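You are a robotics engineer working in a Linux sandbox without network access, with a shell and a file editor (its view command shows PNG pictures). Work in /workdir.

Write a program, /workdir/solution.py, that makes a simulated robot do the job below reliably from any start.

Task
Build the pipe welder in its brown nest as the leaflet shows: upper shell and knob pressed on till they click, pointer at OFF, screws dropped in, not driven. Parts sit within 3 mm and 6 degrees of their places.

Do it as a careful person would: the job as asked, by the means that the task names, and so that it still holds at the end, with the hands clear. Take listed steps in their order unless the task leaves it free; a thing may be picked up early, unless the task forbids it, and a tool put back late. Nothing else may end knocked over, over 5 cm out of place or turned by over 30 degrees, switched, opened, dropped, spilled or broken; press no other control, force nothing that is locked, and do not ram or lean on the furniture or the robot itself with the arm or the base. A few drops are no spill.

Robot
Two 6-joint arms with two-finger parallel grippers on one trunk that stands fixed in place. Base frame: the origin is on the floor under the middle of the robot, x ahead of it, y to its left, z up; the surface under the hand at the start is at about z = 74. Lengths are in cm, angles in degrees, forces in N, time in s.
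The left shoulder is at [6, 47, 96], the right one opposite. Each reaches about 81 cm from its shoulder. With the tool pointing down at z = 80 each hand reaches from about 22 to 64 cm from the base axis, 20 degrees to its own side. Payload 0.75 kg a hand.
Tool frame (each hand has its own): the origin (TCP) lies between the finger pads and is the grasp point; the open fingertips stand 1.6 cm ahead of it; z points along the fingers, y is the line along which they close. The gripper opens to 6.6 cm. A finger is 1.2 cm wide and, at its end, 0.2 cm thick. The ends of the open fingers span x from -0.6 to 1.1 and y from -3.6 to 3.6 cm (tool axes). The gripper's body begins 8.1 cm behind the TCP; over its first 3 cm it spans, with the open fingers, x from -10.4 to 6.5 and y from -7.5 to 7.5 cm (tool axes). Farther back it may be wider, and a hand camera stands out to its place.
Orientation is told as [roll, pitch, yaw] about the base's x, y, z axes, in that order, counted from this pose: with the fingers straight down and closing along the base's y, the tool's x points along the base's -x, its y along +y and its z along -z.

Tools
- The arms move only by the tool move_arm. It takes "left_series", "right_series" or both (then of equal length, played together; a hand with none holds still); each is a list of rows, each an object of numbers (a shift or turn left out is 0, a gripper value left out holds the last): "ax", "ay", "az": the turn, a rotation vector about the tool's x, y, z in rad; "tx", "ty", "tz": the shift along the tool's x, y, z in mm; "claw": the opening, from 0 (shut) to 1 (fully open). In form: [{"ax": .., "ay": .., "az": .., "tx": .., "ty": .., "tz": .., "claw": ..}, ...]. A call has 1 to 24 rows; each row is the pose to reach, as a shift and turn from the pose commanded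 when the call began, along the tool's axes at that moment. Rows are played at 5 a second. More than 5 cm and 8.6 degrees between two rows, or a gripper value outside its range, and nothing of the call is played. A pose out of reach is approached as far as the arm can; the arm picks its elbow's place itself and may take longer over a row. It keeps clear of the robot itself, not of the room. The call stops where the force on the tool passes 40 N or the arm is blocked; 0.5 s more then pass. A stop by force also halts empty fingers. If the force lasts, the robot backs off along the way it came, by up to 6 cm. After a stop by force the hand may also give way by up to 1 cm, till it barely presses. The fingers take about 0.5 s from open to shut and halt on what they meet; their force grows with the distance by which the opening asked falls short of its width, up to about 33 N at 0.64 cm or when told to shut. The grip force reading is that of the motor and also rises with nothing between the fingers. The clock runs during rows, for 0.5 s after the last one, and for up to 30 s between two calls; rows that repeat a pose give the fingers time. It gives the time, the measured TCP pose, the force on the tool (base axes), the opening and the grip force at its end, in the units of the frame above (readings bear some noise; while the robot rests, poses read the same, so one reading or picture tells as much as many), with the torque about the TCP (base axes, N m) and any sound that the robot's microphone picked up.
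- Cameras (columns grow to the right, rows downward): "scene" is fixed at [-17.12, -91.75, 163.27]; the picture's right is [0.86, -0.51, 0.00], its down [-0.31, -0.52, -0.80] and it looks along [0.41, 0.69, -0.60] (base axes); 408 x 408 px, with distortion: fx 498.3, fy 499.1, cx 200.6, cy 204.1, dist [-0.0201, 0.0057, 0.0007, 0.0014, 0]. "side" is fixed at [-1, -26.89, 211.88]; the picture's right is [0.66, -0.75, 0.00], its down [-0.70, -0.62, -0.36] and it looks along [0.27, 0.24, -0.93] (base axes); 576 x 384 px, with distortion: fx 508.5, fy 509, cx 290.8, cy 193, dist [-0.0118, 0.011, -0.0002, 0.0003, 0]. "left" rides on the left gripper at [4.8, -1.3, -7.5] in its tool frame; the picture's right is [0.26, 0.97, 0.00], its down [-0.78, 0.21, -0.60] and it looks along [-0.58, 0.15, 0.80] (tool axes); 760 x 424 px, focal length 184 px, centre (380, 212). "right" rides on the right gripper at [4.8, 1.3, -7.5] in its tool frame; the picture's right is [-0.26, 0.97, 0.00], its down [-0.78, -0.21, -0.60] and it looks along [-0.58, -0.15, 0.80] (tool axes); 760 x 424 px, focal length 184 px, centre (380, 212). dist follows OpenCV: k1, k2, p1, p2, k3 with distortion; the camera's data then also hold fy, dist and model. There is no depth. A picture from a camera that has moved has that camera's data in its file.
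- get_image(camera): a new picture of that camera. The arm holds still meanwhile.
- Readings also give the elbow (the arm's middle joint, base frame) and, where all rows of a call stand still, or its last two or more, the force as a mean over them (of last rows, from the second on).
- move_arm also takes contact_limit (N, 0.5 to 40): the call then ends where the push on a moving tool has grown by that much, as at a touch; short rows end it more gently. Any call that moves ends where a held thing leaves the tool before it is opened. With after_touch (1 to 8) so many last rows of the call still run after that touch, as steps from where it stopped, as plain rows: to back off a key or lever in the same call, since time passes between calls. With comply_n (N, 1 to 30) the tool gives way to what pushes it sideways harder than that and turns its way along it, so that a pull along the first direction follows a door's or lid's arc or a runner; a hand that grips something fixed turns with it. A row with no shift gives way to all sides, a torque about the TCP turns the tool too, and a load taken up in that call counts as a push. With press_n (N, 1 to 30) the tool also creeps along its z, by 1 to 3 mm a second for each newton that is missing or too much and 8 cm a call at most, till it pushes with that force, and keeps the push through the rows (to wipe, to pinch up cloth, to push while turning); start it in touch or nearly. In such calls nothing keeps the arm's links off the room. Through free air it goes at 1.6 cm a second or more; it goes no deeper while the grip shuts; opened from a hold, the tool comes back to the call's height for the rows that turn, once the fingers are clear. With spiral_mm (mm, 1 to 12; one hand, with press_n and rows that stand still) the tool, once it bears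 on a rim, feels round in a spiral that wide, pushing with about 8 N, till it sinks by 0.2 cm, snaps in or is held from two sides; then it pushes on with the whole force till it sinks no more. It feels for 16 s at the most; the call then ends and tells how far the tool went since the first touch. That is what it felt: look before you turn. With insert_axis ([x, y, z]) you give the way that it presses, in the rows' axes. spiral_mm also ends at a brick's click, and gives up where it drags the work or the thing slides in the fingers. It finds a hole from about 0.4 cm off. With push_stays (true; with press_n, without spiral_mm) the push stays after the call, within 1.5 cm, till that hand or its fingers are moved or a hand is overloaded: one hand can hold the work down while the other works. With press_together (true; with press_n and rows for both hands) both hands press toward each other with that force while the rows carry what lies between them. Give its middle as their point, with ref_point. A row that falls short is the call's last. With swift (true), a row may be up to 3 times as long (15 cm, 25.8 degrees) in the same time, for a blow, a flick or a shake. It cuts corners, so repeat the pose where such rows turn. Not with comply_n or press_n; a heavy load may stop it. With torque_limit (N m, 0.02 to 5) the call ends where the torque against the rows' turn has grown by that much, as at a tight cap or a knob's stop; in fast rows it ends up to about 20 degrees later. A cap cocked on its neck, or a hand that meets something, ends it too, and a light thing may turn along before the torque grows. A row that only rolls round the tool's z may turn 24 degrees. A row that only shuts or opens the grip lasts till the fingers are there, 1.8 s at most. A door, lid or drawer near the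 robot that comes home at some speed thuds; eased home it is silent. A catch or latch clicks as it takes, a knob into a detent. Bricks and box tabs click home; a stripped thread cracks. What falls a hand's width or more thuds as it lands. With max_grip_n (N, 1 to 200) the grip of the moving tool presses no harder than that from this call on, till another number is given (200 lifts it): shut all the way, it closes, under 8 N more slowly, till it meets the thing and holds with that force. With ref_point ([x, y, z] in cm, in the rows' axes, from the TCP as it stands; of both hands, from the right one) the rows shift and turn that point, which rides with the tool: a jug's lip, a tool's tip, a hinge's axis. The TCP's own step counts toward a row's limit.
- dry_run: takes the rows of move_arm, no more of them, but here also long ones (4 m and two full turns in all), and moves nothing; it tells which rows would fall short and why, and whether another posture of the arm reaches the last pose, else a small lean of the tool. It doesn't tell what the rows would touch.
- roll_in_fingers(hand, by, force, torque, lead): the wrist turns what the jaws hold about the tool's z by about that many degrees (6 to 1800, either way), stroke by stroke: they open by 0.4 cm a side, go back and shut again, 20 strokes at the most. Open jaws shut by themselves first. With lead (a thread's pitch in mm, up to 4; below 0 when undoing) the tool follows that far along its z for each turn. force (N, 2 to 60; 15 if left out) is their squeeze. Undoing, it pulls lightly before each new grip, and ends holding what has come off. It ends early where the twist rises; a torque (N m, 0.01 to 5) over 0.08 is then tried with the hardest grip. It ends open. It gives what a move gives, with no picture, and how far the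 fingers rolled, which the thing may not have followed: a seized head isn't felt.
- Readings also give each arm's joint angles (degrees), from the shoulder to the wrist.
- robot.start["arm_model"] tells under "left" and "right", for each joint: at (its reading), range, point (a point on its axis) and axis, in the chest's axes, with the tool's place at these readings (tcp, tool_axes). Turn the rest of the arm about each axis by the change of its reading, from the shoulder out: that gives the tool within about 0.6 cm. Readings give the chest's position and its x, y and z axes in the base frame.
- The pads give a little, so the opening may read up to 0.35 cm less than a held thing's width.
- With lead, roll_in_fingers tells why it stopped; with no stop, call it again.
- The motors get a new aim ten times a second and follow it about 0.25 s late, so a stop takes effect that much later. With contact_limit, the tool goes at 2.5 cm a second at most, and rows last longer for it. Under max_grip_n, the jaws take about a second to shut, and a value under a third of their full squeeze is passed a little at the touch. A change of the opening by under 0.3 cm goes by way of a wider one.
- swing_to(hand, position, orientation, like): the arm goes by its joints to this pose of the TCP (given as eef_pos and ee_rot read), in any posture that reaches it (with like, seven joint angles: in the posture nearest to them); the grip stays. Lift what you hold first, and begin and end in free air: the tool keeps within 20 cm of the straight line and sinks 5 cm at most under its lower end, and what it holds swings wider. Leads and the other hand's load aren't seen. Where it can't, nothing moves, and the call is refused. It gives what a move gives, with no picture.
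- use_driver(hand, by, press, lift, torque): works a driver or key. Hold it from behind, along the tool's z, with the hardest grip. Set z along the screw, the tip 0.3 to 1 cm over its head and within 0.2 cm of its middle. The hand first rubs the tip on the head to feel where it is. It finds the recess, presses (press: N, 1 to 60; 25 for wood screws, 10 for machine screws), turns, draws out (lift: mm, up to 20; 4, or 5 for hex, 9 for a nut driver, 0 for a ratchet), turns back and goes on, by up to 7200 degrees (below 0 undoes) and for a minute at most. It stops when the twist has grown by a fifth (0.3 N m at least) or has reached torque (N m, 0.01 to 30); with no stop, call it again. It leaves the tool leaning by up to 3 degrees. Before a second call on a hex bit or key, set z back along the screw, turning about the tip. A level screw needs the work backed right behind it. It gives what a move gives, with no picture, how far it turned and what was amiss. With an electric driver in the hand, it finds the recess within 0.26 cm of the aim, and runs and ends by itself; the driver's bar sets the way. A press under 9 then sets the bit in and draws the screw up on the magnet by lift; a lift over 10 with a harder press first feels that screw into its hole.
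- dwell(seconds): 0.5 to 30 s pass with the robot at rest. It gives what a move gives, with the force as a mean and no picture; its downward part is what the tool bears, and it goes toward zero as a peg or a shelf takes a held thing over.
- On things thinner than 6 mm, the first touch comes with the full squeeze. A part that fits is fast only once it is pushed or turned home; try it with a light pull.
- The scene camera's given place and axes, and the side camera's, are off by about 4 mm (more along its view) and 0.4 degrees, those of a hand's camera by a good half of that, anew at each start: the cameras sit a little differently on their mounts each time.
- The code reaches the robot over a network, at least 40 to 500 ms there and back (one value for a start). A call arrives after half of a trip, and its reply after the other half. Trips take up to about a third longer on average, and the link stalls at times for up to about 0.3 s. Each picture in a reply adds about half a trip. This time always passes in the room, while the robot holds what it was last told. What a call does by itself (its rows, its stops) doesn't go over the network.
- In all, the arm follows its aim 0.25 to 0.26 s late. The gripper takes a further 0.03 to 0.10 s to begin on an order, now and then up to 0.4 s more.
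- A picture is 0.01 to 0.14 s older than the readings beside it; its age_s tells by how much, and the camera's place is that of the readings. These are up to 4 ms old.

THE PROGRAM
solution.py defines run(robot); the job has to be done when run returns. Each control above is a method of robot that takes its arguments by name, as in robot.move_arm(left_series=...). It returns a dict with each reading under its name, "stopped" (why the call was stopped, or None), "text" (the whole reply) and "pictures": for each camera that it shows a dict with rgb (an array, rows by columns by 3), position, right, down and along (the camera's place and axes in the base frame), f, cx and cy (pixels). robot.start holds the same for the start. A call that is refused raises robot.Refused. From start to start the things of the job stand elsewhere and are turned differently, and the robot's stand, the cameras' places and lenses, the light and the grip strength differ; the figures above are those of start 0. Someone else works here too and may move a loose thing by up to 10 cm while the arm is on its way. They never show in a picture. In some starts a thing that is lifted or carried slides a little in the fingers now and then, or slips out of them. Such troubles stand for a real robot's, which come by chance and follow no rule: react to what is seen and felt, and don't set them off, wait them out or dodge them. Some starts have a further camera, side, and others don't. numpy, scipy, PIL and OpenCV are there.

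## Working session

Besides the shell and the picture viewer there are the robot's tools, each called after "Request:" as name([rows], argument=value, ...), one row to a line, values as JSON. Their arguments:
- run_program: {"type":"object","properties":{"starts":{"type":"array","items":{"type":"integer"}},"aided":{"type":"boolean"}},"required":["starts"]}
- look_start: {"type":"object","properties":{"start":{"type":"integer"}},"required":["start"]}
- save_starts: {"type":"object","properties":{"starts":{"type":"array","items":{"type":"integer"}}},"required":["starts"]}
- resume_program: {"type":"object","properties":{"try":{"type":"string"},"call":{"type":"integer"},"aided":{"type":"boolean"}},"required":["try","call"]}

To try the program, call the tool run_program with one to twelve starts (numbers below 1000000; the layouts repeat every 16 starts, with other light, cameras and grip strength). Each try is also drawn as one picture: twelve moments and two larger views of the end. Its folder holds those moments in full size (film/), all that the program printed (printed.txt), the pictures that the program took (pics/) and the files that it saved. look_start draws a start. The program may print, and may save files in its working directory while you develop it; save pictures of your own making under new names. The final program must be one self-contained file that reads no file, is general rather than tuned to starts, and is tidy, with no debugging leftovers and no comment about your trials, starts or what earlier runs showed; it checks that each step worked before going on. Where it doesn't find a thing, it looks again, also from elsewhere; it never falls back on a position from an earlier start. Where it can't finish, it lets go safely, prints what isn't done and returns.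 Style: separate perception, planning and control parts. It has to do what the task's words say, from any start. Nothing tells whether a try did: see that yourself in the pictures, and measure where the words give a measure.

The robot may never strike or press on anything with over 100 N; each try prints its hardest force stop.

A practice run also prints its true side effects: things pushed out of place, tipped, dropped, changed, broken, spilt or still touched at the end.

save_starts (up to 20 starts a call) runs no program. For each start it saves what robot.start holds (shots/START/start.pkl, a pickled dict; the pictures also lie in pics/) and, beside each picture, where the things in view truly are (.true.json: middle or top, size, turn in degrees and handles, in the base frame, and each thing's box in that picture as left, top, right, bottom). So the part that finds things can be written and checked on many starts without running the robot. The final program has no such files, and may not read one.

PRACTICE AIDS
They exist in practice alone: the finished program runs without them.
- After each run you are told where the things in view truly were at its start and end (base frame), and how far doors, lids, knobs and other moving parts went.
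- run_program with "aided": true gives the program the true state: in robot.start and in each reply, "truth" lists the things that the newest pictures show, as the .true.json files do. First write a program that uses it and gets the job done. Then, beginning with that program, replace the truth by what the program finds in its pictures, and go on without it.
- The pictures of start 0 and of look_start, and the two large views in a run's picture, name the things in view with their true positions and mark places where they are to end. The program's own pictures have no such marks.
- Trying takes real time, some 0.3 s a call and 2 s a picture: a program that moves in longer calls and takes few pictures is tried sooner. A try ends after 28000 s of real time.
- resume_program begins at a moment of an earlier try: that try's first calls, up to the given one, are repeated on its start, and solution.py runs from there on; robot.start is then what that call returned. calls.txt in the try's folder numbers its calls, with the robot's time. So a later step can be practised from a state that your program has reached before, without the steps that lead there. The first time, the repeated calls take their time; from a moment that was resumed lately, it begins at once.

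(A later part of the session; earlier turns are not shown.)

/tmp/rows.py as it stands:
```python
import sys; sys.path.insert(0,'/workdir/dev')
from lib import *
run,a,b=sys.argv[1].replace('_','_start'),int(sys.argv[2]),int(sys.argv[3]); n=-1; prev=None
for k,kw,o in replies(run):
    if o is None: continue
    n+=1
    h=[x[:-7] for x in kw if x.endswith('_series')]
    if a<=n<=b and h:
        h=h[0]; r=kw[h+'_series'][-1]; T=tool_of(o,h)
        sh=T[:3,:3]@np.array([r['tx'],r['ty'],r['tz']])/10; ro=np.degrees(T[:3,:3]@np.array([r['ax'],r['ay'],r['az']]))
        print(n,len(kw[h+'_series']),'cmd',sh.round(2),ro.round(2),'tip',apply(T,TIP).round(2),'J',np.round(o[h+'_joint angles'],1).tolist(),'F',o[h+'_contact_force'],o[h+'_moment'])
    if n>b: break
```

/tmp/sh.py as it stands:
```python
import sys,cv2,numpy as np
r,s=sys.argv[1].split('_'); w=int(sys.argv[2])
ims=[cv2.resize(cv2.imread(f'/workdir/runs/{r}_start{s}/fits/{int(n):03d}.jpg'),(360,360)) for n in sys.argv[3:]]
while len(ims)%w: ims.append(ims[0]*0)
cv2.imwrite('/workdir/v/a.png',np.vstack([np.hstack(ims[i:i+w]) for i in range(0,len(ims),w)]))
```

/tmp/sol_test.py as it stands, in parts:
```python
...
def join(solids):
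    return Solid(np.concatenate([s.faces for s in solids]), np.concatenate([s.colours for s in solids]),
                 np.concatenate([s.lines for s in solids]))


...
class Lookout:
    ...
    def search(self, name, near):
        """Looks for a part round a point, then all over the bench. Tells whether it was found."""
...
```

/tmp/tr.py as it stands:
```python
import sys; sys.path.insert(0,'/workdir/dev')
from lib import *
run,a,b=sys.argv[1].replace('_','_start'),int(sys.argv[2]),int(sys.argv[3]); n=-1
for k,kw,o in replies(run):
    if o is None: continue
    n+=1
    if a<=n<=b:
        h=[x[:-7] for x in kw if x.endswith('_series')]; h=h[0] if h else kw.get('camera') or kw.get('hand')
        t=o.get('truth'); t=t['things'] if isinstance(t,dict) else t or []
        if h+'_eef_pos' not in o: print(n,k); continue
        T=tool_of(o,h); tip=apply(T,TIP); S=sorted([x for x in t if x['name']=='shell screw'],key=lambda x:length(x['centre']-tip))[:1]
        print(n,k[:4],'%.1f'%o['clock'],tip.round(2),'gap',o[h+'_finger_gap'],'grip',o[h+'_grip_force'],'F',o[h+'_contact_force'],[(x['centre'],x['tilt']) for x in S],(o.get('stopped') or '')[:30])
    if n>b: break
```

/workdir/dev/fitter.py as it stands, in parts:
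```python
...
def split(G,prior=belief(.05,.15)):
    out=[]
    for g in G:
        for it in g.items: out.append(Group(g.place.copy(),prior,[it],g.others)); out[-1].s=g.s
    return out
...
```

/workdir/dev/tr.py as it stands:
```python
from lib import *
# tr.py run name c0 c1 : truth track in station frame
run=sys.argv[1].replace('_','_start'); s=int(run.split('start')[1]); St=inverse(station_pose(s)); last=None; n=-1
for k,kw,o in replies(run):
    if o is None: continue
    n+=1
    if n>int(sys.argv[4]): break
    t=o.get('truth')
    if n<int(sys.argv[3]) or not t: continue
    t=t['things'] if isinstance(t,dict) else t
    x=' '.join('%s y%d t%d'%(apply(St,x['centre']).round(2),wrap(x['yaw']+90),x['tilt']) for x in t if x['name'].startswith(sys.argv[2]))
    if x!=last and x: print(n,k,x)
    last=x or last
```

```bash
cd /workdir && python - <<'EOF'
import re,glob,collections
T=collections.defaultdict(list)
for f in sorted(glob.glob('runs/03[12]_start*/log.txt')):
    t=open(f).read(); cur=None
    for l in t.split('\n'):
        m=re.search(r'PLAN (screw \d) (\w+) (\S+) (\S+)',l)
        if m: cur=[m[1],m[2],m[4],f[5:16],0]; T[m[1]].append(cur)
        m=re.search(r'TRY (screw \d) (\w+) \[(\S+) (\S+)\]',l)
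        if m and cur: cur[4]+=1; cur.append((m[2],m[3],m[4]))
for k in sorted(T):
    print(k,' '.join('%s%s:%s/%d'%(c[3][1:3]+c[3][-2:],c[1][0],c[2],c[4]) for c in T[k] if c[4]))
import numpy as np
for k in sorted(T):
  for h in ('left','right'):
    P=np.array([[float(x[1]),float(x[2])] for c in T[k] if c[1]==h for x in c[5:] if x[0]=='IN']); Q=np.array([[float(x[1]),float(x[2])] for c in T[k] if c[1]==h for x in c[5:6] if x[0]=='no'])
    if len(P): print(k,h,'IN',len(P),np.median(P,0).round(2),P.std(0).round(2),'first no',len(Q),Q.mean(0).round(2) if len(Q) else '')
EOF
```

```text
screw 1 3144r:16/1 3145l:16/2 3146l:24/3 3147l:24/1 3148l:24/1 3149l:24/2 3150l:24/1 3152l:46/1 3153l:32/1 3153r:0/3 3154l:24/1 3155l:24/1 3256r:16/1 3257r:16/6 3258l:24/1 3259r:24/2 3260r:32/2 3261l:16/1 3262l:24/2 3263l:24/1 3264l:24/1 3265l:24/2 3266l:24/3 3267l:16/1
screw 2 3144r:24/1 3145l:16/3 3146l:24/2 3148l:24/4 3149l:24/1 3150l:24/1 3152l:40/1 3153l:46/2 3154l:24/2 3155l:24/1 3256r:16/2 3257r:16/1 3258l:24/3 3259r:16/1 3260r:24/1 3262l:24/2 3263l:24/1 3264l:24/1 3265l:24/1 3266l:24/2 3267l:16/1
screw 3 3144r:16/1 3145l:16/1 3146l:32/4 3147l:32/1 3148l:32/4 3149r:16/5 3150l:40/6 3152r:32/2 3153r:24/1 3154r:16/6 3155l:46/22 3256r:16/18 3257r:16/3 3258l:32/2 3259r:16/1 3260r:16/3 3261l:16/1 3262r:16/1 3263l:32/1 3264l:32/1 3265r:16/1 3266r:16/3 3267l:16/1
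screw 4 3144r:16/1 3145l:16/2 3146r:16/2 3147r:32/1 3148r:32/1 3149r:16/3 3150r:16/3 3150r:16/1 3152r:24/3 3153r:24/1 3154r:16/1 3256r:16/3 3257r:16/1 3258r:32/1 3259r:16/1 3260r:16/1 3261l:16/1 3262r:16/1 3263r:32/2 3264r:32/1 3265r:16/1 3266r:16/1 3267l:16/3
screw 5 3144r:16/1 3145l:24/1 3146r:16/2 3149r:16/2 3149r:0/4 3150r:16/1 3152r:16/4 3153r:16/1 3154r:16/1 3257r:52/1 3259r:52/4 3260r:16/2 3266r:52/1
screw 1 left IN 17 [-0.28 -0.4 ] [0.68 0.66] first no 7 [ 0.65 -0.59]
screw 1 right IN 6 [0.02 0.4 ] [0.43 0.5 ] first no 4 [-0.2   0.14]
screw 2 left IN 15 [ 0.1  -0.34] [0.51 0.58] first no 8 [-0.06 -0.11]
screw 2 right IN 5 [0.1  0.34] [0.65 0.35] first no 1 [0.91 0.45]
screw 3 left IN 27 [0.38 0.15] [1.88 1.15] first no 6 [ 0.31 -0.26]
screw 3 right IN 17 [ 0.04 -0.25] [1.7  1.08] first no 7 [-0.29  1.37]
screw 4 left IN 3 [ 0.26 -0.48] [0.39 0.51] first no 2 [-0.56 -0.96]
screw 4 right IN 19 [-0.03  0.71] [0.49 0.77] first no 7 [-0.18  0.1 ]
screw 5 left IN 1 [-0.65  0.7 ] [0. 0.] first no 0 
screw 5 right IN 11 [-0.11  0.41] [0.78 1.05] first no 7 [0.42 0.78]
```

```bash
cd /workdir && python /tmp/sh.py 032_61 4 164 165 166 167 && cp v/a.png v/b.png && python /tmp/sh.py 032_58 4 131 132 133 134 135 136 137 138 && python - <<'EOF'
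import cv2,numpy as np
a,b=cv2.imread('/workdir/v/a.png'),cv2.imread('/workdir/v/b.png'); cv2.imwrite('/workdir/v/a.png',np.vstack([b,a]))
EOF
python /tmp/rows.py 032_61 828 846; python /tmp/tr.py 032_61 828 839; python /tmp/tr.py 032_58 656 694; grep -E "^14(5|6|7)" runs/032_start61/log.txt | head
```

```text
828 9 cmd [ 8.15  7.74 -5.76] [ 1.93  1.79 -0.38] tip [52.93 10.72 77.85] J [37.6, 49.6, 0.0, 64.2, 0.6, 51.5, -11.6] F [0.9, -0.7, 1.9] [0.11, 0.06, 0.01]
830 6 cmd [ 0.   -0.48 -0.81] [-0.5  -0.58 -0.13] tip [52.9  10.34 77.  ] J [37.8, 50.4, 0.0, 64.5, 1.2, 49.7, -12.3] F [-0.2, 0.3, 1.0] [0.09, 0.1, -0.01]
831 6 cmd [-0.31  0.17 -0.34] [ 0.03 -0.1  -0.09] tip [52.55 10.68 76.38] J [37.7, 50.2, 0.0, 66.1, 1.2, 48.7, -12.6] F [-1.8, 2.4, 2.6] [0.13, 0.07, -0.02]
832 6 cmd [-0.01 -0.1   0.14] [0.03 0.   0.  ] tip [52.51 10.47 76.65] J [37.9, 50.1, 0.0, 65.7, 1.2, 49.1, -12.4] F [-2.6, 1.4, 1.3] [0.07, 0.1, 0.0]
833 1 cmd [ 0.06  0.01 -0.16] [ 0.04 -0.2  -0.  ] tip [52.53 10.45 76.48] J [37.9, 50.4, 0.0, 65.7, 1.2, 48.9, -12.4] F [-3.1, 1.9, 2.0] [0.13, 0.11, -0.02]
834 1 cmd [ 0.04  0.03 -0.17] [ 0.09 -0.14 -0.  ] tip [52.55 10.62 76.3 ] J [37.9, 50.5, 0.0, 65.7, 0.7, 48.9, -12.1] F [-3.2, 2.4, 1.1] [0.01, 0.12, 0.04]
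835 1 cmd [ 0.   -0.1   0.02] [-0.31 -0.    0.  ] tip [52.72 10.43 76.35] J [37.9, 50.5, 0.0, 65.7, 0.7, 48.2, -12.1] F [-0.8, 0.8, 1.7] [0.07, 0.08, 0.0]
836 1 cmd [-0.17  0.06 -0.05] [0.19 0.49 0.  ] tip [52.58 10.38 76.3 ] J [37.9, 50.5, 0.0, 65.7, 1.2, 48.4, -12.2] F [-0.1, -0.4, 1.0] [-0.04, -0.16, 0.02]
837 1 cmd [-0.04  0.12 -0.03] [ 0.35  0.11 -0.  ] tip [52.64 10.55 76.27] J [37.9, 50.5, 0.0, 65.8, 0.7, 48.4, -11.9] F [0.6, -0.5, 0.7] [-0.07, -0.07, 0.02]
838 1 cmd [ 0.41 -0.03  0.63] [-0.5  -0.66  0.27] tip [52.57 10.59 76.26] J [37.9, 50.5, 0.0, 65.8, 0.7, 48.6, -11.8] F [1.0, -0.2, -0.7] [0.1, 0.08, -0.06]
839 1 cmd [0. 0. 0.] [0. 0. 0.] tip [52.6  10.57 76.28] J [37.9, 50.5, 0.0, 65.7, 0.8, 48.6, -11.8] F [1.4, -0.7, 0.4] [-0.01, -0.09, -0.03]
840 3 cmd [ 0.44 -0.23  1.8 ] [-0.81 -0.85  0.31] tip [52.48 10.75 76.31] J [37.8, 50.5, 0.0, 65.5, 0.9, 49.6, -11.8] F [1.8, -1.3, -5.7] [-0.09, -0.15, 0.01]
841 1 cmd [ 0.1  -0.15  0.39] [-0.41 -0.24  0.01] tip [52.45 10.75 76.4 ] J [37.7, 50.5, 0.0, 65.4, 1.1, 49.8, -11.9] F [3.6, -2.8, -5.8] [0.11, 0.07, -0.06]
842 1 cmd [ 0.14 -0.17  0.06] [-0.5  -0.42  0.01] tip [52.54 10.66 76.47] J [37.7, 50.4, 0.0, 65.4, 1.3, 49.5, -11.9] F [5.1, -2.4, -6.9] [0.17, 0.13, -0.03]
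843 1 cmd [ 0.04 -0.07  0.36] [-0.17 -0.06  0.01] tip [52.65 10.6  76.56] J [37.7, 50.4, 0.0, 65.4, 1.4, 49.3, -11.9] F [1.8, -1.9, -9.1] [-0.04, -0.14, -0.03]
844 7 cmd [0. 0. 0.] [-0. -0.  0.] tip [52.7  10.52 76.75] J [37.6, 50.2, 0.0, 65.3, 1.5, 49.3, -11.8] F [1.9, -1.9, -6.6] [-0.02, 0.07, 0.0]
845 1 cmd [-0.11  0.05  0.31] [0.19 0.4  0.01] tip [52.7  10.6  76.89] J [37.6, 50.1, 0.0, 65.3, 1.4, 49.5, -11.7] F [3.4, -2.6, -9.2] [-0.08, -0.2, 0.01]
846 7 cmd [0. 0. 0.] [-0. -0. -0.] tip [52.8  10.44 77.93] J [37.7, 49.2, 0.0, 65.0, 1.1, 50.4, -11.6] F [3.3, -1.4, 0.4] [-0.03, 0.0, 0.01]
828 move 1463.2 [52.93 10.72 77.85] gap 2.48 grip 0.0 F [0.9, -0.7, 1.9] [([52.7, 10.5, 75.7], 0)] 
829 get_image
830 move 1465.3 [52.9  10.34 77.  ] gap 1.58 grip 0.2 F [-0.2, 0.3, 1.0] [([52.7, 10.5, 75.7], 0)] 
831 move 1467.2 [52.55 10.68 76.38] gap 1.58 grip 0.2 F [-1.8, 2.4, 2.6] [([52.7, 10.5, 75.7], 0)] 
832 move 1469.0 [52.51 10.47 76.65] gap 1.58 grip 0.0 F [-2.6, 1.4, 1.3] [([52.7, 10.5, 75.7], 0)] 
833 move 1469.8 [52.53 10.45 76.48] gap 1.58 grip 0.0 F [-3.1, 1.9, 2.0] [([52.7, 10.5, 75.7], 0)] 
834 move 1470.7 [52.55 10.62 76.3 ] gap 1.58 grip 0.0 F [-3.2, 2.4, 1.1] [([52.7, 10.5, 75.7], 0)] 
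835 move 1471.5 [52.72 10.43 76.35] gap 1.58 grip 0.0 F [-0.8, 0.8, 1.7] [([52.7, 10.5, 75.7], 0)] 
836 move 1472.4 [52.58 10.38 76.3 ] gap 1.58 grip 0.1 F [-0.1, -0.4, 1.0] [([52.7, 10.5, 75.7], 0)] 
837 move 1473.2 [52.64 10.55 76.27] gap 1.58 grip 0.2 F [0.6, -0.5, 0.7] [([52.7, 10.5, 75.7], 0)] 
838 move 1474.1 [52.57 10.59 76.26] gap 1.58 grip 0.1 F [1.0, -0.2, -0.7] [([52.7, 10.5, 75.7], 0)] 
839 move 1475.7 [52.6  10.57 76.28] gap 0.5 grip 16.0 F [1.4, -0.7, 0.4] [([52.5, 10.7, 75.8], 2)] 
656 get_image
657 move 1121.8 [58.13  1.86 76.76] gap 1.55 grip 0.0 F [-5.8, 4.9, 2.0] [([57.7, 2.0, 75.7], 0)] 
658 move 1123.7 [57.94  2.05 76.59] gap 1.55 grip 0.0 F [-1.8, 2.2, 2.0] [([57.7, 2.0, 75.7], 0)] 
659 move 1124.6 [57.84  2.14 76.15] gap 1.55 grip 0.1 F [-7.4, 6.6, 1.8] [([57.7, 2.0, 75.7], 0)] 
660 move 1125.7 [57.98  1.91 76.15] gap 1.55 grip 0.2 F [-0.9, 0.3, 1.5] [([57.7, 2.0, 75.7], 0)] 
661 move 1126.6 [57.95  2.   75.98] gap 1.55 grip 0.0 F [2.4, -2.3, 0.4] [([57.7, 2.0, 75.7], 0)] 
662 move 1127.5 [57.86  2.03 75.85] gap 1.55 grip 0.0 F [-1.4, 2.5, 0.1] [([57.7, 2.0, 75.7], 0)] 
663 move 1129.1 [57.94  1.92 75.91] gap 0.49 grip 15.1 F [0.0, -1.1, 1.4] [([57.5, 2.1, 75.8], 0)] 
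664 move 1130.4 [57.88  2.03 75.97] gap 0.49 grip 13.6 F [7.5, -6.6, -5.7] [([57.5, 2.2, 75.8], 0)] 
665 move 1131.4 [57.84  2.06 76.  ] gap 0.46 grip 14.0 F [5.8, -4.5, -6.3] [([57.5, 2.2, 75.8], 0)] 
666 move 1132.2 [57.83  2.09 76.02] gap 0.46 grip 13.6 F [5.0, -3.9, -6.8] [([57.5, 2.2, 75.8], 0)] 
667 move 1133.1 [57.85  2.09 76.1 ] gap 0.46 grip 13.6 F [4.9, -3.4, -8.9] [([57.5, 2.2, 75.8], 0)] 
668 move 1135.2 [57.91  2.   76.35] gap 0.49 grip 14.0 F [12.1, -10.2, -8.5] [([57.5, 2.2, 75.9], 0)] 
669 move 1137.3 [57.97  1.98 76.57] gap 0.46 grip 14.0 F [4.7, -2.9, -5.8] [([57.5, 2.2, 75.9], 1)] 
670 move 1138.2 [57.94  1.99 76.65] gap 0.46 grip 14.0 F [6.9, -4.5, -8.8] [([57.5, 2.2, 76.0], 1)] 
671 move 1139.1 [57.9   2.08 76.77] gap 0.46 grip 14.1 F [7.1, -4.9, -8.3] [([57.5, 2.2, 76.0], 1)] 
672 move 1140.0 [57.9   2.06 76.88] gap 0.46 grip 13.9 F [8.7, -6.1, -8.9] [([57.5, 2.2, 76.0], 1)] 
673 move 1140.9 [57.9   2.08 77.  ] gap 0.46 grip 13.5 F [6.3, -3.3, -11.1] [([57.5, 2.3, 76.0], 2)] 
674 move 1141.9 [58.04  1.7  78.52] gap 0.2 grip 0.0 F [-4.6, 3.6, -0.1] [([57.5, 2.2, 76.0], 3)] stopped in row 2 (left hand): 
675 move 1142.8 [58.01  1.66 78.54] gap 0.59 grip 0.0 F [-7.2, 4.9, -1.1] [([57.5, 2.1, 76.1], 3)] 
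676 move 1144.7 [58.52  1.15 82.63] gap 0.59 grip 0.1 F [2.7, -3.0, -3.6] [([57.5, 2.1, 76.1], 4)] 
677 swin 1145.6 [58.55  1.18 82.74] gap 0.59 grip 0.0 F [-5.1, 4.3, -1.1] [([57.5, 2.1, 76.1], 4)] 
678 move 1148.7 [54.29  3.01 79.53] gap 6.6 grip 0.0 F [1.7, -0.9, 2.0] [([57.5, 2.1, 76.1], 4)] 
679 get_image
680 move 1153.5 [56.6   5.69 79.64] gap 6.6 grip 0.0 F [1.3, -1.2, 2.0] [([57.5, 2.1, 76.1], 4)] 
681 get_image
682 move 1157.8 [57.97  1.93 77.95] gap 2.51 grip 0.0 F [1.0, -1.3, 2.4] [([57.5, 2.1, 76.1], 4)] 
683 get_image
684 move 1160.0 [58.13  1.93 76.81] gap 1.62 grip 0.0 F [-1.1, 2.0, 1.5] [([57.5, 2.1, 76.1], 4)] 
685 move 1162.1 [57.94  1.92 76.59] gap 1.62 grip 0.1 F [-1.0, 0.6, 2.0] [([57.5, 2.1, 76.1], 4)] 
686 move 1164.0 [57.65  2.07 76.28] gap 1.62 grip 0.1 F [-4.9, 4.8, 2.0] [([57.5, 2.1, 76.1], 4)] 
687 move 1164.9 [57.87  2.07 76.16] gap 1.62 grip 0.0 F [-5.0, 5.7, 2.7] [([57.5, 2.1, 76.1], 4)] 
688 move 1165.8 [57.98  1.96 76.13] gap 1.62 grip 0.2 F [-4.3, 3.5, 2.6] [([57.5, 2.1, 76.1], 4)] 
689 move 1166.7 [57.85  2.04 75.95] gap 1.62 grip 0.1 F [-4.1, 2.9, 1.3] [([57.5, 2.1, 76.1], 4)] 
690 move 1167.5 [57.87  1.95 76.09] gap 1.62 grip 0.0 F [1.0, -1.0, 0.2] [([57.5, 2.1, 76.1], 4)] 
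691 move 1169.4 [57.91  2.   76.05] gap 0.46 grip 14.7 F [1.2, -0.4, -0.9] [([57.5, 2.1, 76.2], 5)] 
692 move 1170.5 [57.94  2.01 75.97] gap 0.36 grip 10.0 F [-6.8, 5.3, -0.2] [([57.5, 2.2, 76.2], 7)] stopped in row 3 (left hand): 
693 move 1171.6 [57.91  1.97 75.97] gap 0.92 grip 0.1 F [-2.1, 1.6, -0.1] [([57.5, 2.2, 76.2], 7)] 
694 move 1173.8 [58.3   1.53 82.47] gap 0.92 grip 0.0 F [0.6, -1.8, -3.6] [([57.5, 2.2, 76.2], 7)] 
145 c68 look left 0.58 808 [-0.1 -0.1 -0.0|-0.0 -0.0 0.0] 
145 c68 held lower shell 0.49 824 [0.1 -0.0 -0.1|0.1 0.0 -0.0]  #15
1451 c818 TRY screw 1 IN [-0.02 -0.72] (0.7 -0.1 -5.4 F1) 
1451 c819 look left 0.77 515 [-0.0 -0.0 -0.1|-0.0 -0.0 0.0] 
1451 c819 hole [-0.05 -0.13] 0.93 0.50 (0.7 -0.1 -5.4 F1) #162
1454 c822 down (-0.2 -0.1 -12.8 F2) 
1457 c824 open 1.75 1.80 0.00 -0.30 
1460 c827 look left 0.77 481 [-0.0 -0.1 -0.1|-0.0 -0.0 0.0] 
1460 c827 share [0.96] 0.28 0.45 0.01 76.88 
1460 c827 share [0.93] 0.25 0.20 25.00 78.04 
```

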